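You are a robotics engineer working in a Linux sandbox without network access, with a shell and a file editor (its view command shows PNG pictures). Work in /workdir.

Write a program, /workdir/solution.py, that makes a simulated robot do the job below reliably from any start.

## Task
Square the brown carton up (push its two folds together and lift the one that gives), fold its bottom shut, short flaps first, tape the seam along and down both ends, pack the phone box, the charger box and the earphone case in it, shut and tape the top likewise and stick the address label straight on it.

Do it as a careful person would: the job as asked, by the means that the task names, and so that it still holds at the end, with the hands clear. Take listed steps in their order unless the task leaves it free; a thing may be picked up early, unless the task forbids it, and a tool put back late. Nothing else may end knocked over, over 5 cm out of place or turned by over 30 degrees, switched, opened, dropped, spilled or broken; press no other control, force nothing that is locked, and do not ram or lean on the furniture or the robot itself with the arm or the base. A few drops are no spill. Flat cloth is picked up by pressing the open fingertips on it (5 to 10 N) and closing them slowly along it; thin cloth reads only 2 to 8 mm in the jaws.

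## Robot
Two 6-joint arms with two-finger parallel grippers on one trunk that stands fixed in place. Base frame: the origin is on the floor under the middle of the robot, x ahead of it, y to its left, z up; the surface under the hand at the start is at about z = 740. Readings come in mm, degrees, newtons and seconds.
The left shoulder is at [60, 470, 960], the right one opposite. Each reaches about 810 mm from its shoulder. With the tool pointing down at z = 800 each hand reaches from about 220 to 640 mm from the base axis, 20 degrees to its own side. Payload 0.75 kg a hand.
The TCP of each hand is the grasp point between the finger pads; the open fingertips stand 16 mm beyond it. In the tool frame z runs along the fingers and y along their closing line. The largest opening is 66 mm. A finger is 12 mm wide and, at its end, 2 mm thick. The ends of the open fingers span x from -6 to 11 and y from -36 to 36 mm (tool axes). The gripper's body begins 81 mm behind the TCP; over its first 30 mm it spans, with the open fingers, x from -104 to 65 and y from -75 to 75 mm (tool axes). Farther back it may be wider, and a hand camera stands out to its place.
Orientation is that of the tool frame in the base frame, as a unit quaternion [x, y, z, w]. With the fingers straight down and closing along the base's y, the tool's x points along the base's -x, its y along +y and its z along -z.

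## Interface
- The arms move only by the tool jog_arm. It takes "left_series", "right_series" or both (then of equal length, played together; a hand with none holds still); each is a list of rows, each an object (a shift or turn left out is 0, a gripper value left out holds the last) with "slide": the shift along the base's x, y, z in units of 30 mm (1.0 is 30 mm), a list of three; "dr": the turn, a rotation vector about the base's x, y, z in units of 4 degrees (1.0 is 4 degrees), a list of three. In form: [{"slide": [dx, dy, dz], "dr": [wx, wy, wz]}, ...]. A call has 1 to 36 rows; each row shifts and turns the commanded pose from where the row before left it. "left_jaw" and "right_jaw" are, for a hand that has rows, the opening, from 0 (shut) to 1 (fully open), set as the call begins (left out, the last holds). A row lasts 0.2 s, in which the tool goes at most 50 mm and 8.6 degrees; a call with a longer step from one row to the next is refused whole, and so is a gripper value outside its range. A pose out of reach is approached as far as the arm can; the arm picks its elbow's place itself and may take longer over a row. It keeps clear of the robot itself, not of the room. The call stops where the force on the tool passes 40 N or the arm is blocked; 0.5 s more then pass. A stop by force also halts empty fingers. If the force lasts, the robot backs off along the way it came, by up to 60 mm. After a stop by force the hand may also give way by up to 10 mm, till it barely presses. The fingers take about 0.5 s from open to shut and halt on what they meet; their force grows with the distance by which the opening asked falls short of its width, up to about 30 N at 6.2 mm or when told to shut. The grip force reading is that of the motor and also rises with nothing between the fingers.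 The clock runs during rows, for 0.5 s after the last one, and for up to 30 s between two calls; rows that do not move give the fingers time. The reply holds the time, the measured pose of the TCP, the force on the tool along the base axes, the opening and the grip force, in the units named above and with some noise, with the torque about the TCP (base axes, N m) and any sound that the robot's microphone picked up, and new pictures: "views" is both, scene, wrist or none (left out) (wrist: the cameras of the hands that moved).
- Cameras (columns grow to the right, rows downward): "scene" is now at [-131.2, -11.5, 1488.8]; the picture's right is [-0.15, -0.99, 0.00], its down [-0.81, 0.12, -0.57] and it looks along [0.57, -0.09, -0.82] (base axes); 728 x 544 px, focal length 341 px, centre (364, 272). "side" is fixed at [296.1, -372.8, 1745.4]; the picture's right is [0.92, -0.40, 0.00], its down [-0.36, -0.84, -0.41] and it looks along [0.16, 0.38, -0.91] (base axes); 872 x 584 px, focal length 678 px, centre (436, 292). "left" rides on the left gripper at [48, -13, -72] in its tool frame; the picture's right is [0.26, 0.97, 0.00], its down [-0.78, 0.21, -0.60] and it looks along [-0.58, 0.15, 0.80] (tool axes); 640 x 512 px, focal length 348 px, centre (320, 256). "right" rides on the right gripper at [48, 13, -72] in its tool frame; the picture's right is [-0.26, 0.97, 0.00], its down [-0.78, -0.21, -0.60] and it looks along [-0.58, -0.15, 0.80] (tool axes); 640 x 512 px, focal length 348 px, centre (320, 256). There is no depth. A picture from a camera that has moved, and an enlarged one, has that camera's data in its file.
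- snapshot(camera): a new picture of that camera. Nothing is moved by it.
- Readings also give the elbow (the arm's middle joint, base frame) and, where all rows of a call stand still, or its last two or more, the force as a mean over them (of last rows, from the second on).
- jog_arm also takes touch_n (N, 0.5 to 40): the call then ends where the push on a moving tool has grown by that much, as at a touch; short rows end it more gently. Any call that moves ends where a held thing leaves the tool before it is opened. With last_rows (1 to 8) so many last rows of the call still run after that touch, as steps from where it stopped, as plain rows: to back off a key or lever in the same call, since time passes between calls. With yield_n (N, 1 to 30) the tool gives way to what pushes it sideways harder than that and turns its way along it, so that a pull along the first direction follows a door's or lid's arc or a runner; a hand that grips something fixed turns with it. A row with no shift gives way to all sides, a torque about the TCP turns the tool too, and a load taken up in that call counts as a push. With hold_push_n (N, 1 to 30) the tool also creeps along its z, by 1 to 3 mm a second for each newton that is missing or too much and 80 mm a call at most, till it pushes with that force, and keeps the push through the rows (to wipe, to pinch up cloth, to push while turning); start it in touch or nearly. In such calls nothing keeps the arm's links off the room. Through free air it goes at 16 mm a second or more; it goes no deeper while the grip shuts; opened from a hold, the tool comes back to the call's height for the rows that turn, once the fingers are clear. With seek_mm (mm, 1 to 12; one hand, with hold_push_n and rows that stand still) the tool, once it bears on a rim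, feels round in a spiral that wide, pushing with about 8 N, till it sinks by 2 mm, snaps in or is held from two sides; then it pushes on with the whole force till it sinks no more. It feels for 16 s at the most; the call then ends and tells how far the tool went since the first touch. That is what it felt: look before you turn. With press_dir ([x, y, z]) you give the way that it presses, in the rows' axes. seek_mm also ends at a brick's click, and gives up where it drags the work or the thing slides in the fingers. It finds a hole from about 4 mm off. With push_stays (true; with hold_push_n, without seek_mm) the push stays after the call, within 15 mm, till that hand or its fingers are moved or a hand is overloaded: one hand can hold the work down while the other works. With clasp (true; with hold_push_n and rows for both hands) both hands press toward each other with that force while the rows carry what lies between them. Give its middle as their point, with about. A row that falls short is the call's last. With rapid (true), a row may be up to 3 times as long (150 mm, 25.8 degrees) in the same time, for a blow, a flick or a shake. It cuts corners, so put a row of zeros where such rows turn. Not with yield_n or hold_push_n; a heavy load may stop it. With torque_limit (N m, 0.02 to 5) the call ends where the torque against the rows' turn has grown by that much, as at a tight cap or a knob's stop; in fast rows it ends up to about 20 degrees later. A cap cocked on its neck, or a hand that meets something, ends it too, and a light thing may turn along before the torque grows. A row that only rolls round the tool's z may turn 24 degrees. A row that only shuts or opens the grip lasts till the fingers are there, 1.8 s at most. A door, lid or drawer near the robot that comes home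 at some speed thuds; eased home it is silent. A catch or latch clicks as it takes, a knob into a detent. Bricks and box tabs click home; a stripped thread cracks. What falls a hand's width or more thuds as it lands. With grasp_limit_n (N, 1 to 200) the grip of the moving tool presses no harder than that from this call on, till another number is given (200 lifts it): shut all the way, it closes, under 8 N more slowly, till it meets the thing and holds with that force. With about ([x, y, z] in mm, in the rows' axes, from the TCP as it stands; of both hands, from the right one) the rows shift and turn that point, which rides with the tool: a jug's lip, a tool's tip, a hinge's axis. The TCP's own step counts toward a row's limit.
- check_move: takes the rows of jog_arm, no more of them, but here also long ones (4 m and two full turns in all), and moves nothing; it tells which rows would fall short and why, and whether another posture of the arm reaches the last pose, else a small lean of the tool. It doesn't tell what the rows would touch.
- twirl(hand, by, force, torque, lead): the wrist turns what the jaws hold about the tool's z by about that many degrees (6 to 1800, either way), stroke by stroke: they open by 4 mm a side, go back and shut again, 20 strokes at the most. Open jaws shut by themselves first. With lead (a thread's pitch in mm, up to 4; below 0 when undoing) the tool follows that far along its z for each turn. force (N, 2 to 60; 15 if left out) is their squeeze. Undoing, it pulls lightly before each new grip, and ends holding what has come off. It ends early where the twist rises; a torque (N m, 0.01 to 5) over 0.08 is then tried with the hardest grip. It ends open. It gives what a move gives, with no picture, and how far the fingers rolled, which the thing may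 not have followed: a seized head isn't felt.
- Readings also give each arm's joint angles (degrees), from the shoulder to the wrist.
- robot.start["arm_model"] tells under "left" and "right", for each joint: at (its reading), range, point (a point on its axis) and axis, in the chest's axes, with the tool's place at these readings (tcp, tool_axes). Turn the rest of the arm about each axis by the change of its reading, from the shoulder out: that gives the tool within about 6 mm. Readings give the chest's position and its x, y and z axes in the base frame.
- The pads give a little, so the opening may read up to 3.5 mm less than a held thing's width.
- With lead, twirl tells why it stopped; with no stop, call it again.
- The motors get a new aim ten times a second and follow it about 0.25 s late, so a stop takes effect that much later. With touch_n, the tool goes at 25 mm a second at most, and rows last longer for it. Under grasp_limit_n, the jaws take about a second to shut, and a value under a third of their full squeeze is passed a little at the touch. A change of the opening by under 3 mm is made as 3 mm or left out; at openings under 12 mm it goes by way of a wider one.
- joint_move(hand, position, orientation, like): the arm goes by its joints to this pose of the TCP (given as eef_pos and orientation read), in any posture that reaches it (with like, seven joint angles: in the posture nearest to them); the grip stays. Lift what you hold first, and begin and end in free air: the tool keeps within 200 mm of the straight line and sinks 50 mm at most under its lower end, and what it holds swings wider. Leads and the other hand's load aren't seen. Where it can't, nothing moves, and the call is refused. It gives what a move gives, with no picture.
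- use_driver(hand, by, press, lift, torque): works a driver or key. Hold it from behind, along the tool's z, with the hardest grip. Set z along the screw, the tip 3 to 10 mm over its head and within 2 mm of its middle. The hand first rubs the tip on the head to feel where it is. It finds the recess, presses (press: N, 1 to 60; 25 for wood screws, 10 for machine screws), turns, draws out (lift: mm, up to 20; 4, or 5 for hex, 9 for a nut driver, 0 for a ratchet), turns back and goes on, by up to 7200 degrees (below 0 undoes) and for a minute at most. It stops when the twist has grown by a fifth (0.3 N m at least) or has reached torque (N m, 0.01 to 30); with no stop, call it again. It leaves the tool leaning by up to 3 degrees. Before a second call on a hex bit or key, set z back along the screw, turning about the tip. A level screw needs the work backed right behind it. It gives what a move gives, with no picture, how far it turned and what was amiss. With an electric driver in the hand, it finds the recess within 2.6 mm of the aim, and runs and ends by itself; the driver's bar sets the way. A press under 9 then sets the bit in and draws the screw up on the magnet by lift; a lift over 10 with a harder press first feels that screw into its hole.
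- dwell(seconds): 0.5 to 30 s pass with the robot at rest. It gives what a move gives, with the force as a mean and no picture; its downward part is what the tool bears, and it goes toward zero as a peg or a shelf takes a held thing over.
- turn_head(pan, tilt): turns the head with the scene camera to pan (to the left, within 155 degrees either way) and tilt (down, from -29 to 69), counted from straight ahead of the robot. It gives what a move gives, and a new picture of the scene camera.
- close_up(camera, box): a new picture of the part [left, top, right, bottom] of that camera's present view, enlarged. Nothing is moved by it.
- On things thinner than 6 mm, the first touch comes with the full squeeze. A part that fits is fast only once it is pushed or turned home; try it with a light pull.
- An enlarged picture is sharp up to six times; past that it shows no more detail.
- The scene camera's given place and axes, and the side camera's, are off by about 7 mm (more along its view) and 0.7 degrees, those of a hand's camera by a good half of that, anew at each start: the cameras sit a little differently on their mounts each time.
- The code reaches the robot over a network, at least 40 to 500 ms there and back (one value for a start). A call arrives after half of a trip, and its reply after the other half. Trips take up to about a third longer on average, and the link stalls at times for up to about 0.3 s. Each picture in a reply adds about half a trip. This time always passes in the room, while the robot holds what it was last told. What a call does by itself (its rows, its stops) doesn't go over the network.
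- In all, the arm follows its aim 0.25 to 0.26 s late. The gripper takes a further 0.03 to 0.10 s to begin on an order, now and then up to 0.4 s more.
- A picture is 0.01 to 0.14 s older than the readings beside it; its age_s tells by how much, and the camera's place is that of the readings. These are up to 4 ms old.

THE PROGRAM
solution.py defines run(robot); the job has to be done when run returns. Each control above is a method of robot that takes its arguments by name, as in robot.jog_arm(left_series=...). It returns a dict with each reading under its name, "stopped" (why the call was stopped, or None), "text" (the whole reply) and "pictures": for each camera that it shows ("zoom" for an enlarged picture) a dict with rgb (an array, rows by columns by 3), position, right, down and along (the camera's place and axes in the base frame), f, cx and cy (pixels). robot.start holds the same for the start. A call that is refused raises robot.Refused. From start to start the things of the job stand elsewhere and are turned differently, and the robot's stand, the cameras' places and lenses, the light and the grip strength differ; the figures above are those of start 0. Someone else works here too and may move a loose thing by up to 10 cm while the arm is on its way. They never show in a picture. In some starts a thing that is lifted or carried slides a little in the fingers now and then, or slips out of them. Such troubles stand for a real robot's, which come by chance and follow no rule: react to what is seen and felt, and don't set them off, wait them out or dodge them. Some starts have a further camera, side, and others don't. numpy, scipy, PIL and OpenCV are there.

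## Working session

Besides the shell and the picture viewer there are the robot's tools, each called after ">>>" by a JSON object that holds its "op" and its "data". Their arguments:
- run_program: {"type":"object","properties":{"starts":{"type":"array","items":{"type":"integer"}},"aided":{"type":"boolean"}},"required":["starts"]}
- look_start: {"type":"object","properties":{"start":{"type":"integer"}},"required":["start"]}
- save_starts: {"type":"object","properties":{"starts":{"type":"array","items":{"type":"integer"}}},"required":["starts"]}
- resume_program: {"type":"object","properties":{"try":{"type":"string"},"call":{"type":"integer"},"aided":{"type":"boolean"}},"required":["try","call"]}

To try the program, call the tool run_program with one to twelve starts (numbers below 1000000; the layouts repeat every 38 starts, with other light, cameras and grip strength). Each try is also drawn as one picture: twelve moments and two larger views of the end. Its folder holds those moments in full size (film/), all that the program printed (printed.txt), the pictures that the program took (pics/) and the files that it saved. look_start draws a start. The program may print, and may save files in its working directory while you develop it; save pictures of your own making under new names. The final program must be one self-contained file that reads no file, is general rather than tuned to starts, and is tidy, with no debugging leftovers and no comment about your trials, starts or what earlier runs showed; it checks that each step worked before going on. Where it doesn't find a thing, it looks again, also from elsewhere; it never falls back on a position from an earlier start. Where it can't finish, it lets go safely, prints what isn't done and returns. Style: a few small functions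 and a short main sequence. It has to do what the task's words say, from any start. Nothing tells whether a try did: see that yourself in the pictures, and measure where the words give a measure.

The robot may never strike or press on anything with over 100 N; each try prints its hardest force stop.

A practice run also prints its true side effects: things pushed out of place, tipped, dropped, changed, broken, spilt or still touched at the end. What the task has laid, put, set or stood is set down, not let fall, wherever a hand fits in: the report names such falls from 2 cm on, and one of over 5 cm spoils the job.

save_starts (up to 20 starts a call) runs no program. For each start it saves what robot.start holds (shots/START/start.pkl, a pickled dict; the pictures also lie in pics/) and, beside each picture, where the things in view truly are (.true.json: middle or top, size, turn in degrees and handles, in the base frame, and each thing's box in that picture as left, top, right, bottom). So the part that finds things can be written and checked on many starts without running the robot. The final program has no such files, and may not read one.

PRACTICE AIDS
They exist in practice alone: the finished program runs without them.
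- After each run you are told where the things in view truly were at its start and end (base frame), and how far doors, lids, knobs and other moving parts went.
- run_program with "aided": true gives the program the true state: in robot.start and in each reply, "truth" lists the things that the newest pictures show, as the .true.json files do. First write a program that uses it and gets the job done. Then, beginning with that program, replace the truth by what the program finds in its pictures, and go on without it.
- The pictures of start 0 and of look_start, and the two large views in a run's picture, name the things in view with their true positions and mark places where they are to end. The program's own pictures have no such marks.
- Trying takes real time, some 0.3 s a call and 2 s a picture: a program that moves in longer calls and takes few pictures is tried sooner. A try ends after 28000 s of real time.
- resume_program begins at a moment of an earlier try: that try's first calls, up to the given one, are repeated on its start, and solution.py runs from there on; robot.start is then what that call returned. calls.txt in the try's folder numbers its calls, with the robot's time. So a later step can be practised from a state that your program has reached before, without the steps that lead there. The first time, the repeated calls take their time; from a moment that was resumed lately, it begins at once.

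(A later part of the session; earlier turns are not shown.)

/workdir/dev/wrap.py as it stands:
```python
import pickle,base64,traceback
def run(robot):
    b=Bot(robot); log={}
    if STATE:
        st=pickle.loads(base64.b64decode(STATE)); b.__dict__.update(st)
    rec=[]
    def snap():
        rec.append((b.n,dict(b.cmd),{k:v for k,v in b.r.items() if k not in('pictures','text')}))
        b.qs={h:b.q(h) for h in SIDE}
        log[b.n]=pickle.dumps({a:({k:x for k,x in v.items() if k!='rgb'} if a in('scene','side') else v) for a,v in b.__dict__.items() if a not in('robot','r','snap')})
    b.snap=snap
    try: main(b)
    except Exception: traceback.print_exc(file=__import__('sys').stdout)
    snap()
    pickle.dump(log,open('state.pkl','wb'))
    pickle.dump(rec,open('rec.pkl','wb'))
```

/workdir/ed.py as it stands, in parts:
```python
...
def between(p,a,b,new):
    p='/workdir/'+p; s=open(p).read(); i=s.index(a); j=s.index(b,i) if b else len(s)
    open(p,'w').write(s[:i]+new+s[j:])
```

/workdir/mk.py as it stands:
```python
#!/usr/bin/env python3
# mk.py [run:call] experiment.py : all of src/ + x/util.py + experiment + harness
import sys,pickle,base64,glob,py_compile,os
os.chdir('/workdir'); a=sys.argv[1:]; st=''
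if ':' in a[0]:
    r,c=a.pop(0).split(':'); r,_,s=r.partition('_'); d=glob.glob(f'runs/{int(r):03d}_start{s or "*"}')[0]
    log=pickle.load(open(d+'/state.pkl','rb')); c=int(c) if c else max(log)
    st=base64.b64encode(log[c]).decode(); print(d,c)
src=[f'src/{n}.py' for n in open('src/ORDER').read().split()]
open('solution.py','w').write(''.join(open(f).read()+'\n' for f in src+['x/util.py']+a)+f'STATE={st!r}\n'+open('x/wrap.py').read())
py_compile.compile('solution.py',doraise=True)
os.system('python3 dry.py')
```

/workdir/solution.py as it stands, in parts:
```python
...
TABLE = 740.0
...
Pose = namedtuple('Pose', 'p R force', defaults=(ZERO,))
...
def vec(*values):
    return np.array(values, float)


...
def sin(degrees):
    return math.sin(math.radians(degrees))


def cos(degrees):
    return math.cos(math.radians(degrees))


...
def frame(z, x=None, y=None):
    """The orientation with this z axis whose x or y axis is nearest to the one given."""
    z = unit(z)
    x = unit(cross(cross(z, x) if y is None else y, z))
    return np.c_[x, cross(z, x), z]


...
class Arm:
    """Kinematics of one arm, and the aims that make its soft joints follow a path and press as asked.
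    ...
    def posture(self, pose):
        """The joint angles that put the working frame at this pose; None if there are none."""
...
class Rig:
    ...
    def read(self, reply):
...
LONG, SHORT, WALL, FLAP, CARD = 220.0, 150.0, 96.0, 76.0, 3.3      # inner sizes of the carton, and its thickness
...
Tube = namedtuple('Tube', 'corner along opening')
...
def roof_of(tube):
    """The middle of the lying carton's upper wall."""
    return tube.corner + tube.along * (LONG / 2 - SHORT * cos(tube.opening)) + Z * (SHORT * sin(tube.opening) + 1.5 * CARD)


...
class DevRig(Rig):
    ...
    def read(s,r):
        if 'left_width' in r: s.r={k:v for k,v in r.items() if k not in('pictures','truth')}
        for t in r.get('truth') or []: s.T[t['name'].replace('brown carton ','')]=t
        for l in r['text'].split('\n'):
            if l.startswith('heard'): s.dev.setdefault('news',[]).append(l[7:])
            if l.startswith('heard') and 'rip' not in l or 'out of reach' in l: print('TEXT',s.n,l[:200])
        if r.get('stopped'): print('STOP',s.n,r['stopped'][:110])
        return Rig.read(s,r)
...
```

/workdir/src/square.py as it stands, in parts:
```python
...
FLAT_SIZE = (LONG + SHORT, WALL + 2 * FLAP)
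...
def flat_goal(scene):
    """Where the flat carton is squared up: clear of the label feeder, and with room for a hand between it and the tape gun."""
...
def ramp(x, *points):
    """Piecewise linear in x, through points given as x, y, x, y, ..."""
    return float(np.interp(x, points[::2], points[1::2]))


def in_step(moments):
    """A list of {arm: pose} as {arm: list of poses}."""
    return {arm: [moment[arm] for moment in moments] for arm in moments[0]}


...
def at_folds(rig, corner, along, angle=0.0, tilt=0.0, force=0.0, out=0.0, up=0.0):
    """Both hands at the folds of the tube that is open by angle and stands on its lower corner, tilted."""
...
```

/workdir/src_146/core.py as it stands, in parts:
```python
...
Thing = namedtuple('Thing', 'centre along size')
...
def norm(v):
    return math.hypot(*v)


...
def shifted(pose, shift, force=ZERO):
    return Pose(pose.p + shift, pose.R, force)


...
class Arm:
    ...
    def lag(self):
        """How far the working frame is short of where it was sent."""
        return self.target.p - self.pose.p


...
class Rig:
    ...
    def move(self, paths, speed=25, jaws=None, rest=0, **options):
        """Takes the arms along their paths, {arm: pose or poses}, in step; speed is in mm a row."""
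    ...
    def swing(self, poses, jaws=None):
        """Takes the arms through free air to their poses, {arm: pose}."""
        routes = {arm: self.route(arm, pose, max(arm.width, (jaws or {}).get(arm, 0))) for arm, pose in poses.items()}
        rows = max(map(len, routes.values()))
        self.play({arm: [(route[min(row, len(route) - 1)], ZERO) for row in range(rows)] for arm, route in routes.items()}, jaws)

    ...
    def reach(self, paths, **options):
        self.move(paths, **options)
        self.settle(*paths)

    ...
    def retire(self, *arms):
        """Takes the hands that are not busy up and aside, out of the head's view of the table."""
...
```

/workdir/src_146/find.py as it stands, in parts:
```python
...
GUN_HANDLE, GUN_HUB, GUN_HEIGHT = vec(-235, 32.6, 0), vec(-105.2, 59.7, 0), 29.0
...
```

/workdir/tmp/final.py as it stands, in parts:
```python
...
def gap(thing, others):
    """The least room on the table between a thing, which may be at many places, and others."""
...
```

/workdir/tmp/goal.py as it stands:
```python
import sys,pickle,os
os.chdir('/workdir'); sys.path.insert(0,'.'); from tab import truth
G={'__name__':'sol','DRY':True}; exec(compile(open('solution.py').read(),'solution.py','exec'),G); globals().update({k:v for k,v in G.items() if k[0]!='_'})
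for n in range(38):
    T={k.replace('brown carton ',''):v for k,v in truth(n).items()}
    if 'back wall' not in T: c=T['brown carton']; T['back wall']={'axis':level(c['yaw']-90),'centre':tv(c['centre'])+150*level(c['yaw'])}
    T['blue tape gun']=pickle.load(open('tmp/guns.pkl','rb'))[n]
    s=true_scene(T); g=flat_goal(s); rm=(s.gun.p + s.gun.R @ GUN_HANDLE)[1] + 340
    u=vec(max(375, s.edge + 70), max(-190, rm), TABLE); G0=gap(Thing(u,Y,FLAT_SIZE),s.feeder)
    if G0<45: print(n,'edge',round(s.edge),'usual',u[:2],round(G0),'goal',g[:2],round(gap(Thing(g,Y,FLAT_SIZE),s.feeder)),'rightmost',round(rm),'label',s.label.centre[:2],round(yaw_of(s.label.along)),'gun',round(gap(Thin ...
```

```bash
cd /workdir && cat > tmp/su.py <<'EOF'
import sys,pickle,os
os.chdir('/workdir'); sys.path.insert(0,'.')
G={'__name__':'sol','DRY':True}; exec(compile(open('solution.py').read(),'solution.py','exec'),G); globals().update({k:v for k,v in G.items() if k[0]!='_'})
hand=Arm('right')
for pitch in (28,36):
  for y in (-165,-220,-260,-300):
    for x in (345,360,375,390):
        tube=Tube(vec(x,y,TABLE),Y,85); along=Y; away=X
        pinch = roof_of(tube) - away * (WALL / 2 + FLAP - 34)
        R=frame(away * cos(pitch) - Z * sin(pitch), x=-along)
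        o=[]
        for d,u in ((75,60),(75,0),(50,0),(0,-8)):
            P=Pose(pinch-d*R[:,2]+u*Z,R); o.append(hand.posture(P))
        print(pitch,x,y,*[None if q is None else np.round(q).astype(int) for q in o], np.round(pinch-(75+216)*R[:,2]))
EOF
python3 tmp/su.py
```

```text
28 345 -165 [ 99  16 102 -61  84  29] [ 99  22 105 -63  80  37] [ 96  23 107 -65  76  38] [ 89  27 108 -70  70  41] [  -2.  -68. 1031.]
28 360 -165 [ 97  16 102 -62  83  28] [ 97  22 106 -64  78  37] [ 94  23 107 -66  75  38] [ 87  27 108 -71  69  41] [  13.  -68. 1031.]
28 375 -165 [ 95  16 103 -63  81  27] [ 95  22 106 -65  76  36] [ 91  23 107 -67  73  37] [ 85  27 108 -72  67  40] [  28.  -68. 1031.]
28 390 -165 [ 92  16 103 -64  79  26] [ 92  22 107 -66  75  36] [ 89  23 107 -68  72  36] [ 83  27 107 -74  66  39] [  43.  -68. 1031.]
28 345 -220 [100   7 115 -61  83  33] [100  14 119 -63  78  43] [ 97  16 120 -65  75  44] [ 89  20 121 -72  68  47] [  -2. -123. 1031.]
28 360 -220 [ 98   7 115 -62  81  32] [ 98  14 119 -64  76  42] [ 94  15 120 -67  73  43] [ 87  20 121 -74  67  47] [  13. -123. 1031.]
28 375 -220 [ 95   7 116 -63  80  31] [ 95  14 119 -66  75  41] [ 92  15 120 -69  71  42] [ 84  20 121 -75  65  46] [  28. -123. 1031.]
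28 390 -220 [ 93   7 116 -65  78  30] [ 93  14 120 -67  73  41] [ 89  15 120 -70  70  42] [ 82  20 120 -77  64  46] [  43. -123. 1031.]
28 345 -260 [101   1 123 -61  83  35] [101   9 127 -62  77  46] [ 97  10 129 -66  74  47] [ 89  15 130 -74  67  52] [  -2. -163. 1031.]
28 360 -260 [ 99   0 124 -62  81  34] [ 99   8 128 -64  76  45] [ 95  10 129 -68  72  46] [ 86  15 130 -76  65  51] [  13. -163. 1031.]
28 375 -260 [ 96   0 124 -63  79  33] [ 96   8 128 -66  74  45] [ 92  10 129 -70  70  46] [ 84  15 130 -78  64  51] [  28. -163. 1031.]
28 390 -260 [ 93   0 124 -65  77  32] [ 93   8 129 -68  72  44] [ 89  10 129 -71  69  45] [ 81  16 129 -80  62  50] [  43. -163. 1031.]
28 345 -300 [103  -6 131 -60  84  37] [103   3 136 -62  77  49] [ 98   5 137 -66  73  50] [ 89  10 139 -75  66  56] [  -2. -203. 1031.]
28 360 -300 [100  -6 132 -62  82  36] [100   3 136 -64  75  48] [ 95   4 137 -68  71  49] [ 86  10 139 -78  64  55] [  13. -203. 1031.]
28 375 -300 [ 97  -7 132 -63  79  35] [ 97   2 137 -66  73  47] [ 92   4 138 -70  70  49] [ 83  10 138 -80  63  55] [  28. -203. 1031.]
28 390 -300 [ 94  -7 132 -65  77  33] [ 94   2 137 -68  71  46] [ 89   4 138 -73  68  48] [ 80  11 138 -83  61  54] [  43. -203. 1031.]
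36 345 -165 [ 96  13  99 -54  82  21] [ 96  18 104 -56  76  30] [ 93  19 105 -58  72  31] [ 87  24 107 -63  65  34] [  20.  -68. 1065.]
36 360 -165 [ 94  13  99 -55  80  20] [ 94  18 105 -57  74  29] [ 91  19 106 -59  71  30] [ 85  24 107 -64  64  33] [  35.  -68. 1065.]
36 375 -165 [ 91  13 100 -56  78  19] [ 91  18 105 -58  73  28] [ 89  19 106 -60  69  29] [ 83  24 107 -65  63  32] [  50.  -68. 1065.]
36 390 -165 [ 89  13 100 -56  77  18] [ 89  18 105 -59  71  27] [ 86  20 105 -61  68  28] [ 81  24 106 -66  61  31] [  65.  -68. 1065.]
36 345 -220 [ 97   4 112 -55  80  25] [ 97  10 117 -57  74  34] [ 93  11 119 -59  70  35] [ 87  16 120 -65  63  39] [  20. -123. 1065.]
36 360 -220 [ 94   3 112 -55  78  23] [ 94   9 118 -58  72  33] [ 91  11 119 -60  68  34] [ 84  16 120 -67  61  39] [  35. -123. 1065.]
36 375 -220 [ 92   3 113 -56  76  22] [ 92   9 118 -59  70  32] [ 88  11 119 -62  67  33] [ 82  17 120 -68  60  38] [  50. -123. 1065.]
36 390 -220 [ 89   3 113 -57  75  21] [ 89   9 118 -60  69  31] [ 86  11 119 -63  65  32] [ 79  17 119 -69  58  37] [  65. -123. 1065.]
36 345 -260 [ 98  -3 121 -55  80  26] [ 98   3 126 -57  73  37] [ 94   5 127 -60  69  38] [ 86  11 129 -67  61  43] [  20. -163. 1065.]
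36 360 -260 [ 95  -4 121 -56  78  25] [ 95   3 126 -58  71  36] [ 91   5 128 -61  67  37] [ 83  11 129 -69  59  42] [  35. -163. 1065.]
36 375 -260 [ 92  -4 121 -57  76  24] [ 92   3 127 -60  69  35] [ 88   5 128 -63  65  36] [ 81  11 129 -71  58  41] [  50. -163. 1065.]
36 390 -260 [ 89  -4 121 -57  74  22] [ 89   3 127 -61  67  33] [ 85   5 127 -64  64  35] [ 78  12 128 -72  56  40] [  65. -163. 1065.]
36 345 -300 [ 99 -10 128 -54  80  28] [ 99  -3 134 -57  73  39] [ 94  -1 136 -60  68  40] [ 86   5 138 -69  60  46] [  20. -203. 1065.]
36 360 -300 [ 95 -11 129 -55  78  26] [ 95  -3 135 -59  71  37] [ 91  -1 136 -62  66  39] [ 82   6 137 -71  58  45] [  35. -203. 1065.]
36 375 -300 [ 92 -11 129 -57  76  24] [ 92  -4 135 -60  69  36] [ 88  -1 136 -64  64  38] [ 79   6 137 -73  56  44] [  50. -203. 1065.]
36 390 -300 [ 89 -11 129 -58  73  23] [ 89  -4 135 -62  67  35] [ 85  -1 136 -66  62  37] [ 76   6 136 -75  54  43] [  65. -203. 1065.]
```

```bash
cd /workdir && cat > x/su.py <<'EOF'
def job(b):
    hand=b.right; b.retire()
    for x,y in ((375,-300),(355,-300),(340,-300),(355,-165),(340,-165),(325,-165),(325,-240)):
        tube=Tube(vec(x,y,TABLE),Y,85); along=Y; away=X
        pinch = roof_of(tube) - away * (WALL / 2 + FLAP - 34)
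        R=frame(away * cos(28) - Z * sin(28), x=-along); before=Pose(pinch-75*R[:,2],R)
        try:
            b.swing({hand:shifted(before,60*Z)},jaws={hand:66}); b.reach({hand:before}); b.move({hand:Pose(pinch-8*Z,R)}); print(x,y,'ok',hand.lag())
        except Trouble as e: print(x,y,e)
        b.retire()
    for x,y in ((363,-270),(350,-140),(350,-270)):
        c=vec(x,y-35,TABLE+40)
        try:
            b.swing(at_folds(b,c,Y,0,out=13,up=90)); b.move(at_folds(b,c,Y,0)); b.move(in_step([at_folds(b,c,Y,a,ramp(a,15,0,125,35)) for a in (22,50,90,128)])); print(x,y,'folds ok')
        except Trouble as e: print(x,y,e)
        b.retire()
EOF
cat x/m1.py | head -20; grep -n "def job" -A14 x/util.py; ./mk.py x/su.py
```

```text
def main(b): job(b)
128:def job(b,first=0,last=99):
129-    for name,step in list(STEPS.items())[first:last]:
130-        if 'DRY' not in globals(): print(f'== {b.n} {name} {b.r["time"]:.0f}s')
131-        if not attempt(b,step): print('FAIL',b.n,name); return
dry 25 NameError("name 'main' is not defined")  0
```

```bash
cd /workdir && sed -i 's/^def job(b):/def main(b):/' x/su.py && ./mk.py x/su.py; sed -n 120,140p x/util.py
```

```text
375 -300 ok [0. 0. 0.]
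355 -300 ok [0. 0. 0.]
340 -300 ok [0. 0. 0.]
355 -165 ok [0. 0. 0.]
340 -165 ok [0. 0. 0.]
325 -165 ok [0. 0. 0.]
325 -240 ok [0. 0. 0.]
363 -270 folds ok
350 -140 folds ok
350 -270 folds ok
dry 25 ok 43
        pr(b.n,'box',v[:2],v[2],v[3],v[4:],m.score*100,*e); return m
def steps_of(b,*fs):
    for f in fs:
        if 'DRY' not in globals(): print(f'== {b.n} {f.__name__} {b.r["time"]:.0f}s')
        f(b)
def dev_trouble(b,e):
    if 'DRY' in globals(): raise e
    print('RETRY',b.n,str(e)[:60],where(e)); b.show('at')
def job(b,first=0,last=99):
    for name,step in list(STEPS.items())[first:last]:
        if 'DRY' not in globals(): print(f'== {b.n} {name} {b.r["time"]:.0f}s')
        if not attempt(b,step): print('FAIL',b.n,name); return
```

>>> {"op": "run_program", "data": {"starts": [17], "aided": true}}

```text
start 17: the program ran to its end; ended at 172 s after 55 calls; force stops 0; side effects: none; picture: runs/147_start17/film.png
truly, at the start (base frame, mm): phone box middle [331.0, 81.0, 757.0], turned -64.0 degrees; brown carton inside top [325.0, -179.0, 818.0], turned -97.0 degrees; charger box middle [450.0, 104.0, 757.0], turned -49.0 degrees; earphone case middle [599.0, 138.0, 752.0], turned 57.0 degrees; address label middle [556.0, 3.0, 815.0], turned -100.0 degrees; brown carton left wall middle [371.0, -149.0, 748.0], turned to 2.0 degrees (shut 90.0, open 0.0); brown carton left top flap middle [453.0, -159.0, 748.0], turned to 0.0 degrees (shut 90.0, open 0.0); brown carton left bottom flap middle [289.0, -139.0, 748.0], turned to 0.0 degrees (shut 90.0, open 0.0); brown carton front top flap middle [452.0, -194.0, 742.0], turned to 0.0 degrees (shut 90.0, open 0.0); brown carton front bottom flap middle [281.0, -173.0, 742.0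], turned to 0.0 degrees (shut 90.0, open 0.0); brown carton back wall middle [348.0, -333.0, 751.0], turned to 178.0 degrees (shut 90.0, open 0.0); brown carton back top flap middle [434.0, -343.0, 751.0], turned to 0.0 degrees (shut 90.0, open 0.0); brown carton back bottom flap middle [263.0, -322.0, 751.0], turned to 0.0 degrees (shut 90.0, open 0.0); dust brush middle [418.0, 902.0, 790.0], turned -90.0 degrees; bench supply middle [595.0, 720.0, 810.0], turned -90.0 degrees; label feeder middle [582.0, -2.0, 777.0], turned -100.0 degrees
truly, at the end (base frame, mm): phone box middle [330.0, 79.0, 757.0], turned -63.0 degrees; brown carton inside top [325.0, -179.0, 818.0], turned -97.0 degrees; charger box middle [450.0, 104.0, 757.0], turned -49.0 degrees; earphone case middle [599.0, 138.0, 752.0], turned 57.0 degrees; address label middle [556.0, 3.0, 815.0], turned -100.0 degrees; yellow banana plug middle [303.0, 434.0, 746.0], turned 0.0 degrees; yellow banana plug middle [347.0, 434.0, 746.0], turned 0.0 degrees; white usb plug middle [408.0, 432.0, 744.0], turned 0.0 degrees; brown carton right bottom flap middle [262.0, -357.0, 744.0], turned to -0.0 degrees (shut 90.0, open 0.0); brown carton right wall middle [344.0, -368.0, 744.0], turned to 2.0 degrees (shut 90.0, open 0.0); white usb plug middle [452.0, 431.0, 744.0], turned 0.0 degrees; brown carton back bottom flap middle [263.0, -322.0, 751.0], turned to 0.0 degrees (shut 90.0, open 0.0); brown carton back wall middle [348.0, -333.0, 751.0], turned to 178.0 degrees (shut 90.0, open 0.0); brown carton right top flap middle [426.0, -378.0, 744.0], turned to -0.0 degrees (shut 90.0, open 0.0); brown carton back top flap middle [434.0, -343.0, 751.0], turned to 0.0 degrees (shut 90.0, open 0.0);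 blue tape gun middle [501.0, -613.0, 769.0], turned -5.0 degrees
truly, parts that move: brown carton left wall turns from 90 (shut) to 0 (open) degrees: 2 at the start, 2 to 2 on the way, 2 at the end; brown carton left top flap turns from 90 (shut) to 0 (open) degrees: 0 at the start, 0 to 0 on the way, 0 at the end; brown carton left bottom flap turns from 90 (shut) to 0 (open) degrees: 0 at the start, 0 to 0 on the way, 0 at the end; brown carton front top flap turns from 90 (shut) to 0 (open) degrees: 0 at the start, 0 to 0 on the way, 0 at the end; brown carton front bottom flap turns from 90 (shut) to 0 (open) degrees: 0 at the start, 0 to 0 on the way, 0 at the end; brown carton back wall turns from 90 (shut) to 0 (open) degrees: 178 at the start, 178 to 178 on the way, 178 at the end; brown carton back top flap turns from 90 (shut) to 0 (open) degrees: 0 at the start, 0 to 0 on the way, 0 at the end; brown carton back bottom flap turns from 90 (shut) to 0 (open) degrees: 0 at the start, 0 to 0 on the way, 0 at the end
350 -140 folds ok
350 -270 folds ok
```

```bash
cd /workdir && cat runs/147_start17/log.txt
```

```text
2 aim left [0 0 0] [0 0 0]
3 aim right [0 0 0] [0 0 0]
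375 -300 ok [0.2 3.1 0.8]
355 -300 ok [ 0.9  0.5 -1.2]
340 -300 ok [ 0.3 -2.2  2. ]
355 -165 ok [-2.2  1.9 -1.2]
340 -165 ok [-1.9  1.3  0.7]
325 -165 ok [-1.7  1.2 -0.4]
325 -240 ok [-1.7  0.5  1.8]
363 -270 folds ok
350 -140 folds ok
350 -270 folds ok
```

```bash
cd /workdir && cat > tmp/e.py <<'EOF'
from ed import *
between('src/square.py','def flat_goal(scene):','def ramp(', '''def flat_goal(scene):
    """Where the flat carton is squared up: clear of the label feeder, and with room for a hand between it and the tape gun."""
    def merit(goal):
        return min(gap(Thing(goal, Y, FLAT_SIZE), scene.feeder), 42) - norm(goal - usual) / 6

    least = vec(scene.edge + 64, (scene.gun.p + scene.gun.R @ GUN_HANDLE)[1] + 340, TABLE)
    usual = np.maximum(vec(375, -190, TABLE), least)
    return max((np.maximum(usual - (x, y, 0), least) for x, y in product(range(0, 46, 9), range(0, 61, 10))), key=merit)


''')
EOF
PYTHONPATH=. python3 tmp/e.py; ./mk.py x/m1.py; python3 tmp/goal.py
```

```text
dry 25 ok 397 (l views_of 41/95/15)
6 edge 235 usual [ 375.  -137.1] 32 goal [ 366.  -137.1] 41 rightmost -137 label [585.  89.] 4 gun 58
8 edge 285 usual [ 375. -190.] 2 goal [ 349.  -246.1] 39 rightmost -246 label [558.   1.] 12 gun 68
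15 edge 235 usual [ 375.  -125.3] 35 goal [ 366.  -125.3] 44 rightmost -125 label [590.  89.] 3 gun 69
17 edge 235 usual [ 375. -190.] -6 goal [ 330. -190.] 39 rightmost -269 label [556.   3.] -10 gun 148
22 edge 235 usual [ 375. -190.] 29 goal [ 357. -190.] 47 rightmost -257 label [585.  30.] 0 gun 130
23 edge 235 usual [ 375. -140.] 4 goal [ 330. -140.] 24 rightmost -140 label [522. 107.] -10 gun 72
24 edge 235 usual [ 375.  -172.9] 35 goal [ 357.  -172.9] 43 rightmost -173 label [562. 104.] -4 gun 67
32 edge 235 usual [ 375. -128.] 23 goal [ 357. -128.] 41 rightmost -128 label [582.  89.] -4 gun 45
34 edge 235 usual [ 375. -190.] 29 goal [ 357. -190.] 47 rightmost -287 label [585.  30.] 0 gun 163
```

```bash
cd /workdir && cat src/tape.py; cat x/fake.py
```

```text
# ---------------------------------------------------------------- taping

GUN_WEIGHT, ROLLER, LEG = 5.0, 12.0, 52.0
GUN_GRIP, GUN_TAIL, GUN_LEAN = GUN_HANDLE + 48 * X, GUN_HANDLE - 24 * X, 41
GUN_BALLS = [(vec(-8, 8, 0), 32), (GUN_HUB, 60)]
END_WALL = LONG / 2 + CARD + ROLLER
TAPE_MARK = 0.14        # by how much the colour of tape differs from the card's at least


def raised_gun(gun, angle):
    """The gun with its handle raised by angle and swung round, and its roller drawn in along the table."""
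    R = turn(Z, 0.3 * angle) @ gun.R @ turn(Y, angle)
    return Pose(gun.p + (0.3 * Y - 1.6 * gun.R[:, 0]) * angle + Z * (8 * sin(angle) + GUN_HEIGHT * (cos(angle) - 1)), R)


def on_handle(gun, lean, flip=1, roll=0):
    """The fingertips round the gun's handle, with the hand tipped back by lean."""
    R = gun.R @ turn(X, roll) @ frame(X * sin(lean) - Z * cos(lean), y=-Y * flip)
    return Pose(gun.p + gun.R @ (GUN_GRIP - 3 * Z) + R @ FINGERTIPS.p, R)


def backed_off(pose, distance):
    return shifted(pose, -distance * pose.R[:, 2])


def first_clear(rig, paths, others=()):
    """The first of some paths that the right hand can come in to and follow, clear of the wall and others, if any."""
    def clear(pose):
        return rig.right.reaches(pose) and rig.right.clearance(pose, [rig.scene.wall, *others], 60) > 5

    return next((path for path in paths if all(map(clear, [backed_off(path[0], 75), backed_off(path[0], 40), *path]))), None)


def gun_lift(rig, gun):
    """The fingertips' path from round the handle of the lying gun till it stands steeply, if the arm has one.

    Held out flat, the gun would droop in the jaws; this way it turns in them only till the hand's angle suits the stroke.
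    """
    paths = ([on_handle(raised_gun(gun, angle), min(lean + angle, GUN_LEAN), roll=roll) for angle in range(0, 71, 10)]
             for roll, lean in product((0, 4), (30, 26, 22, 34)))
    return first_clear(rig, paths)


def grip_gun(rig, pose):
    """Shuts the right hand on the handle of the lying gun; tells whether it has it."""
    hand = rig.right
    rig.swing({hand: shifted(backed_off(pose, 75), 15 * Y)}, jaws={hand: 60})
    rig.reach({hand: backed_off(pose, 40)})
    rig.reach({hand: pose}, speed=15)
    rig.grip(hand, 0); rig.show('gripped',hand)
    if abs(hand.width - 21) < 6:
        rig.scene.gun = None
        return True
    let_go_of_gun(rig, rig.scene.gun)
    return False


def let_go_of_gun(rig, gun):
    hand, rig.scene.gun = rig.right, gun
    hand.release()
    rig.grip(hand, 60)
    rig.move({hand: backed_off(hand.target, 75)})


def slide_gun(rig, goals):
    """Slides the lying gun along the table by its handle, to the first of some goals that it can; tells whether there was one."""
    def handle(gun):
        return Pose(gun.p + gun.R @ GUN_GRIP, turn(Z, yaw_of(gun.R[:, 0])))

    for goal in goals:
        stops = [blend(handle(rig.scene.gun), handle(goal), part) for part in np.linspace(0, 1, 7)]
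        stops = [Pose(p - R @ GUN_GRIP, R) for p, R, _ in stops]
        paths = ([on_handle(stop, lean, flip) for stop in stops] for flip in (-1, 1) for lean in (10, 25, 40, -10, -25))
        if path := first_clear(rig, paths, [rig.scene.carton]):
            if grip_gun(rig, path[0]):
                rig.move({rig.right: path + [shifted(path[-1], ZERO, unit(path[-1].p - path[-2].p))]}, speed=10); hsee(rig,'slid')
                let_go_of_gun(rig, goal)
            return True
    return False


def roomier(gun, home):
    """Ways for a gun that has fallen awkwardly to lie nearer to its home and more as it did, the nearest first."""
    here, there = (pose.p + pose.R @ GUN_GRIP for pose in (gun, home))
    yaw, twist = yaw_of(gun.R[:, 0]), wrap(yaw_of(home.R[:, 0]) - yaw_of(gun.R[:, 0]))
    return [lying_gun(GUN_GRIP, *(here + (there + 70 * Y - here) * part)[:2], yaw + twist * turned, gun.R[2, 2] < 0)
            for turned, part in product((1, 0.6, 0.3, 0), (1, 0.5))]


def handier(rig, gun):
    """The ways for the gun to lie from which the hand can well lift it, the nearest first."""
    def shifted_round(back, aside, twist):
        return Pose(gun.p + vec(-back, aside, 0), turn(Z, twist) @ gun.R)

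    for option in sorted(product((0, 40, 80, 120), (0, 20, 40, 60, 80), range(0, 50, 4)), key=vec(1, 1, 2).dot):
        if all(gun_lift(rig, shifted_round(*option + error)) for error in (ZERO, vec(-10, 0, -5), vec(0, -8, 2))):
            yield shifted_round(*option)


def take_gun(rig):
    """Picks the tape gun up; gives how it lay, and the path along which it was raised."""
    hand, scene = rig.right, rig.scene
    for _ in range(6):
        hub = scene.gun.p + scene.gun.R @ GUN_HUB
        ahead = turn(Z, 28) @ -hand.homeward(hub)
        rig.swing({hand: hand.raised(Pose(hub + 28 * ahead, leaning(-ahead, 28, x=ahead)), 160)}, jaws={hand: 66})
        if confirm(rig, hand, 'tape gun', hub, scene.gun.R[:, 0]):
            gun, path = scene.gun, gun_lift(rig, scene.gun)
            scene.gun_home = scene.gun_home or gun
            if not path:
                slide_gun(rig, handier(rig, gun))
            elif grip_gun(rig, path[0]):
                rig.move({hand: path[:3]}, speed=10, grasp_limit_n=16)
                rig.move({hand: path[3:]}, speed=10, jaws={hand: 0}, grasp_limit_n=200)
                hand.hold(shifted(raised_gun(gun, 70), -hand.lag()), GUN_WEIGHT, GUN_BALLS)
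                return gun, path
        find(rig, 'tape gun', hub)
    raise Trouble('the tape gun cannot be picked up')


def carrying(low, high):
    """The gun's path between standing on the table and hanging beside the carton, on which it stays too steep to droop."""
    sweep = (yaw_of(high.R[:, 2]) - yaw_of(low.R[:, 2])) % 360
    turned = high._replace(R=turn(Z, -sweep) @ high.R)
    return [Pose(at_height(low.p + (high.p - low.p) * part ** 1.5, ramp(part, 0, low.p[2], 0.1, low.p[2] + 35, 0.7, high.p[2])),
                 turn(Z, sweep * part) @ blend(low, turned, part).R) for part in np.linspace(0, 1, 11)]


def return_gun(rig, gun, path, high):
    hand = rig.right
    rig.move({hand: carrying(shifted(hand.holding_at(path[-1]), 5 * Z), high)[::-1]})
    hand.release()
    rig.move({hand: path[::-1]}, speed=10, rest=2)
    let_go_of_gun(rig, gun)


def hoisting(gun, flip, lean, drag):
    """The fingertips' path from round the tail of the lying gun till it stands on its roller, pivoting in the jaws."""
    def fingertips(angle):
        R = leaning(-along, lean * max(0, 1 - angle / 88), y=cross(Z, along) * flip)
        edge = tail + along * (length - drag * min(1, angle / 32))
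        return Pose(edge + turn(cross(Z, along), angle) @ (24 * Z - length * along) + R @ FINGERTIPS.p, R)

    along, tail, length = level(yaw_of(gun.R[:, 0])), at_height(gun.p + gun.R @ GUN_TAIL, TABLE), ROLLER - GUN_TAIL[0]
    return [fingertips(angle) for angle in range(0, 97, 8)]


def plan_hoist(rig, guns, flip):
    """The first of some ways to lie from which the gun can be hoisted, and the path; None if there is none."""
    others = [rig.scene.carton, *rig.scene.feeder, *rig.scene.goods.values()]
    for gun in guns:
        paths = (hoisting(gun, flip, lean, drag) for drag in range(0, 241, 40) for lean in (25, 10, 38, -5, -20, -35))
        if path := first_clear(rig, (path for path in paths if gap(Thing(path[-1].p, X, (140, 140)), others) > 0), others):
            return gun, path
    return None


def hoist_gun(rig, home):
    """Lets the gun hang from its tail, and lays it down again near its home, the right side up; tells whether there was a way."""
    hand, gun, handle = rig.right, rig.scene.gun, home.p + home.R @ GUN_HANDLE
    goals = [lying_gun(GUN_HANDLE, handle[0] - back, handle[1] + 30, yaw_of(home.R[:, 0]) + twist)
             for back in (0, 60) for twist in (0, 20, 40)]
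    plans = ((plan_hoist(rig, [gun], flip), plan_hoist(rig, goals, flip * round(gun.R[2, 2]))) for flip in (1, -1))
    for (_, up), (goal, down) in islice(filter(all, plans), 1):
        if grip_gun(rig, up[0]):
            hand.hold(hand.pose, GUN_WEIGHT, [(190 * Z, 60)])
            rig.move({hand: up + [shifted(up[-1], 25 * Z)]}, speed=12); hsee(rig,'up')
            rig.swing({hand: shifted(down[-1], 25 * Z)}); hsee(rig,'over')
            rig.move({hand: down[::-1]}, speed=12, rest=2); hsee(rig,'down')
            let_go_of_gun(rig, goal)
        return True
    return False


def bring_gun_home(rig):
    """Sees to it that the gun, if it was taken, lies as it did."""
    for _ in range(8):
        home = rig.scene.gun_home
        if not home:
            return
        gun = find_fallen_gun(rig)
        turned = norm(turn_between(gun.R, home.R))
        if norm(gun.p + gun.R @ GUN_HUB - home.p - home.R @ GUN_HUB) < 20 and turned < 10:
            rig.scene.gun_home = None
        elif not (turned < 60 and slide_gun(rig, [home]) or hoist_gun(rig, home) or slide_gun(rig, roomier(gun, home))):
            break
    raise Trouble('the tape gun cannot be laid back')


def slipped(gun, values):
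    """The held gun's pose after it has turned about the place where it is gripped, and slid."""
    R = gun.R @ rotation(values[:3])
    return Pose(gun.p + gun.R @ (GUN_GRIP + values[3:]) - R @ GUN_GRIP, R)


def match_gun(views, gun):
    """How far the gun has turned and slid from this pose; its roll, which shows best, is matched first."""
    def model(values, eye):
        return gun_at(slipped(gun, values), eye)

    def with_roll_in_place(droop):
        values = np.r_[droop * Y, ZERO]
        scores = agreement(views, model, values, 4, slides @ gun.R.T)
        return Match(values + np.r_[ZERO, slides[scores.argmax()]], scores.max())

    slides = np.array(list(product(steps(16, 4), steps(12, 4), steps(12, 4))))
    guesses = sorted(map(with_roll_in_place, range(-18, 25, 3)), key=lambda guess: -guess.score)
    return best_of(refine(views, model, guess.values, vec(2, 5, 2, 6, 4, 4)) for guess in guesses[:4])


def sight_gun(rig):
    """Looks how the gun sits in the hand: it droops as it is lifted, and may slide."""
    hand = rig.right
    for _ in range(3):
        views = [look_at(rig, rig.head, hand.pose.p + hand.pose.R @ GUN_HUB, 200), look(rig, rig.left.camera)]
        match = match_gun(views, hand.pose)
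        if match.score > SURE['held gun']:
            hand.hold(slipped(hand.pose, match.values), GUN_WEIGHT, GUN_BALLS)
            return
    raise Trouble('the tape gun has slipped in the hand')


def beside_seam(box):
    """The left hand's shut fingers on the far long flap, clear of the gun."""
    far = cross(box.along, Z)
    toward = unit(far + 0.7 * box.along)
    return Pose(box.top + far * 52 + box.along * 20 + 6 * Z, leaning(toward, 45, x=toward))


class Stroke:
    """The roller's run over a carton: up one end wall, along the seam and down the other."""

    def __init__(self, rig, box, press):
        self.rig, self.press, self.aside, self.stop = rig, press, 0.0, None
        self.axes = np.c_[box.along, cross(Z, box.along), Z]
        self.origin = box.top + Z * CARD / 2

    def pose(self, along, up, tilt, ahead=0.0, down=0.0):
        """The roller this far along the seam and above the shut flaps, the handle tilted forward, pressing."""
        R = self.axes @ frame(Y, x=-Z * cos(tilt) - X * sin(tilt))
        return Pose(self.origin + self.axes @ vec(along, self.aside, up), R, self.axes @ vec(ahead, 0, -down))

    def place(self):
        """Where the roller is: along the seam, across it and above the flaps."""
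        return (self.rig.right.pose.p - self.origin) @ self.axes

    def go(self, *stops):
        """Moves through some stops; tells what was heard."""
        self.rig.heard.clear()
        self.stop = stops[-1]
        self.rig.move({self.rig.right: [self.pose(*stop) for stop in stops]}, speed=10); gsee(self.rig,np.round(stops[-1]),self.rig.scene.box)
        return self.rig.heard

    def roll(self, along):
        """Rolls on along the top; the roller runs where it points, so it is steered back to the seam."""
        self.aside = float(np.clip(self.aside - 0.7 * self.place()[1], -18, 18))
        self.go((along, ROLLER, ramp(along, -95, -25, -50, 0, 20, 15, 100, 42), 1, self.press))

    def lay(self, *places):
        for along in places:
            self.origin = self.origin + Z * 0.8 * (self.place()[2] - ROLLER)
            self.roll(along)

    def climb(self):
        """Lays the first leg, rolls over the edge and lays half of the seam."""
        press = 0.85 * self.press
        self.go((-150, 15, -24), (-END_WALL - 27, -LEG, -40), (-END_WALL - 15, -LEG, -46))
        self.rig.settle(self.rig.right)
        self.go((-END_WALL, -LEG, -46), (-END_WALL, -LEG, -46, press))
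        self.origin = self.origin + self.axes[:, 0] * (self.place()[0] + END_WALL)
        self.go((-END_WALL, -25, -44, press), (-END_WALL, -8, -35, press))
        wall = self.place()[0]
        for up in range(-2, 26, 3):
            self.go((-END_WALL, up, -35, ramp(up, -2, press, 4, 5)))
            if self.place()[0] > wall + 9:
                break
        self.lay(*(along for along in (-95, -70, -45, -15) if along > self.place()[0]))

    def finish(self):
        """Rolls on till the roller drops over the far edge, lays the second leg and cuts the tape."""
        press = 0.85 * self.press
        self.lay(15, 45, 72, 95)
        for along in range(101, 170, 6):
            self.roll(along)
            if self.place()[2] < ROLLER - 7:
                break
        self.aside = 0.0
        self.go((END_WALL + 5, -4, 48, 0, 1), (END_WALL + 3, -18, 53))
        self.go((END_WALL, -18, 53, -press, 1))
        wall = self.place()[0]
        self.go((wall, -LEG, 53, -press))
        for tilt in range(46, 28, -4):
            if 'snap' in self.go((wall, -LEG, tilt, -press)):
                break

    def leave(self):
        """Takes the roller off the carton and up."""
        if self.stop:
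            (along, _, up), tilt = self.place(), self.stop[2]
            out = math.copysign(1, along)
            if up < 0:
                self.go((along + 10 * out, up, tilt), (along + 26 * out, up, 32 * out), (along + 24 * out, 0, 30 * out))
            self.go((along, 42, 0.45 * tilt))


def tape_seam(rig, press):
    """Tapes the seam that the left hand holds shut, and lays the gun back."""
    (left, right), box = rig.arms, rig.scene.box
    stroke = Stroke(rig, box, press)
    gun, path = take_gun(rig)
    beside = stroke.pose(-150, 36, -12)
    try:
        rig.move({right: carrying(right.target, beside)})
        sight_gun(rig)
        stroke.climb()
        press_on(rig, beside_seam(box), 0)
        stroke.finish()
    finally:
        if right.load:
            stroke.leave()
            rig.move({left: shifted(left.target, 80 * Z)})
            rig.retire(left)
            return_gun(rig, gun, path, beside)


def tape_marks(view, points, across):
    """By how much the colour just beside each of the points differs from that of the card farther out, on both sides."""
    rows = np.array([[point + across * aside for aside in (-13, 13, -36, 36)] for point in points])
    shades = cv2.GaussianBlur(np.log(view.rgb + np.float32(12)), (0, 0), 2)
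    shades = cv2.remap(shades, np.float32(view.pixels(rows)), None, cv2.INTER_LINEAR)
    return np.linalg.norm(shades[:, :2] - shades[:, 2:], axis=-1).min(1) * view.shows(rows).all(1)


def is_taped(rig):
    """Looks whether tape lies along the shut seam and down both ends; glare may hide it from one side."""
    box = find_box(rig, rig.scene.box._replace(flaps=SHUT, taped=True))
    seam, across = [box.top + box.along * x for x in steps(100, 13)], cross(Z, box.along)
    on_seam, on_ends = tape_marks(look_at(rig, rig.head, box.top, 150), seam, across), np.zeros((2, 3))
    for arm, on_end in zip(rig.arms, on_ends):
        end = box.top + box.along * arm.side * (LONG / 2 + CARD)
        for swing, height in ((0, 110), (25, 170)):
            if min(on_end) < TAPE_MARK:
                out = turn(Z, swing) @ unit(box.along * arm.side + arm.homeward(end))
                rig.swing({arm: arm.camera.aiming(end + out * 170 + height * Z, end - 25 * Z)}, jaws={arm: 66})
                view = look(rig, arm.camera)
                on_seam = np.maximum(on_seam, tape_marks(view, seam, across))
                on_end[:] = np.maximum(on_end, tape_marks(view, [end - Z * depth for depth in (14, 23, 32)], across))
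        rig.retire(arm)
    pr('   tape',on_seam.min()*100,on_ends*100)
    return min(on_seam.min(), on_ends.min()) > TAPE_MARK


def seal(rig, fold):
    """Shuts the upper flaps, which fold gets ready, and tapes them."""
    def shut_by():
        return min(rig.scene.box.flaps[1::2])

    presses = [12, 11, 9]
    while shut_by() < 76 or not is_taped(rig):
        if not presses:
            raise Trouble('the tape does not stick')
        if rig.scene.box.taped:
            find_box(rig, rig.scene.box._replace(taped=False), *SIDES)
        if shut_by() < 45:
            fold(rig)
        elif shut_by() < 76:
            push_long_flaps(rig, *rig.arms)
        hold_shut(rig)
        tape_seam(rig, presses.pop())
        bring_gun_home(rig)
W={}
def stub(f): G[f.__name__[1:]]=f
@stub
def _calibrate(b):
    if 'FUZZ' in os.environ:
        for a in b.arms: a.set_offsets(W['rng'].uniform(-1,1,6)*(2,1,1,5,5,5))
@stub
def _survey(b): b.retire(); b.scene=W['scene']
@stub
def _find(b,k,near=None):
    if k in W: b.scene.note(k,(*W[k].centre[:2],yaw_of(W[k].along)+90*(W[k].size[0]<W[k].size[1])))
@stub
def _find_fallen_gun(b): b.retire(); return b.scene.gun
@hook
def _slide_gun(old,b,gs): g=b.scene.gun; r=old(b,gs); warn.setdefault('slide',np.round([*(b.scene.gun.p-g.p)[:2],norm(turn_between(g.R,b.scene.gun.R))])); return r
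@stub
def _confirm(b,arm,k,*a):
    if 'MOVE' not in os.environ or k not in STOWAGE or W.get('moved'): return True
    r=W.setdefault('mr',np.random.default_rng([W['n'],int(os.environ['MOVE'])]))
    if r.random()<(.5 if b.scene.box else .85): return True
    s=b.scene; g=s.goods[k]; W['moved']=1
    for _ in range(300):
        n=Thing(g.centre+level(r.uniform(0,360))*r.uniform(40,100),turn(Z,r.uniform(-12,12))@g.along,g.size)
        if gap(n,[t for t in s.obstacles() if t is not g and t is not s.label]+Clearing(b,[]).bounds)>4 and norm(n.centre[:2]-(60,470))<680:
            warn['moved']=k[:4],'box' if s.box else 'flat',n.centre[:2].round().tolist(),round(yaw_of(n.along)); s.goods[k]=n; return False
    return True
@hook
def _put_down(old,b,grip): W[next(k for k in STOWAGE if SIZES[k][2]==grip.good.size[2] and max(SIZES[k])==max(grip.good.size))]=grip.good; old(b,grip)
@hook
def _drag(old,b,paths,press):
    old(b,paths,press); p=list(paths.values())[0]
    for k,g in b.scene.goods.items():
        if p[0].p[2]>760 and distances(p[0].p[None],g)[0]<1: W[k]=g._replace(centre=g.centre+p[-1].p-p[0].p); warn['slid']=k[:4],round(norm(p[-1].p-p[0].p))
@hook
def _drag_paths(old,arm,stops): W['flat']=stops[-1]; return old(arm,stops)
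@stub
def _find_flat(b):
    if 'flat' in W: b.scene.note_tube(*(W['flat'][0]-75*W['flat'][1])[:2],yaw_of(W['flat'][1]),2)
@stub
def _find_tube(b): t=b.scene.tube._replace(opening=92); b.scene.note_tube(*roof_of(t)[:2],yaw_of(t.along),92)
@stub
def _lies_in_carton(b,k): list(views_of(b,b.scene.box.top-40*Z,180)); return True
@stub
def _find_box(b,box,*a,**k):
    if 'FUZZ' in os.environ and (a or k) and not b.left.busy and not b.right.busy:
        u=W['rng'].uniform(-1,1,3); box=box._replace(top=box.top+vec(u[0],u[1],0)*9,along=turn(Z,6*u[2])@box.along)
    b.scene.note_box(box); return box
@stub
def _sight_gun(b):
    if W.get('work') is not b.right.work: b.right.hold(slipped(b.right.pose,vec(0,float(os.environ.get('DROOP',0)),0,0,0,0)),5,GUN_BALLS); W['work']=b.right.work
@hook
def _Stroke(old,*a):
    s=old(*a); go=s.go
    s.place=lambda: (lambda p:p+X*20*(-2<p[2]<10 and p[0]<0)-Z*10*(p[0]>118))((s.rig.right.pose.p-s.origin)@s.axes)
    s.go=lambda *st:(go(*st),['rip'])[1]
    return s
@stub
def _tape_marks(v,p,a): return np.ones(len(p))
@stub
def _label_on(b,box): return True
G['pr']=lambda *a:None
for k,v in STEPS.items():
    if getattr(v,'__name__','') in G: STEPS[k]=G[v.__name__]
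@hook
def _clear_the_way(old,b,z):
    old(b,z); c=Clearing(b,z); u=sum(c.untidiness(k,b.scene.goods) for k in b.scene.goods)
    if u: warn['untidy']=[(k[:4],'zone' if gap(g,c.in_use)<-2 else 'pack') for k,g in b.scene.goods.items() if gap(g,c.in_use)<-2 or not c.packable(k,b.scene.goods)]
```

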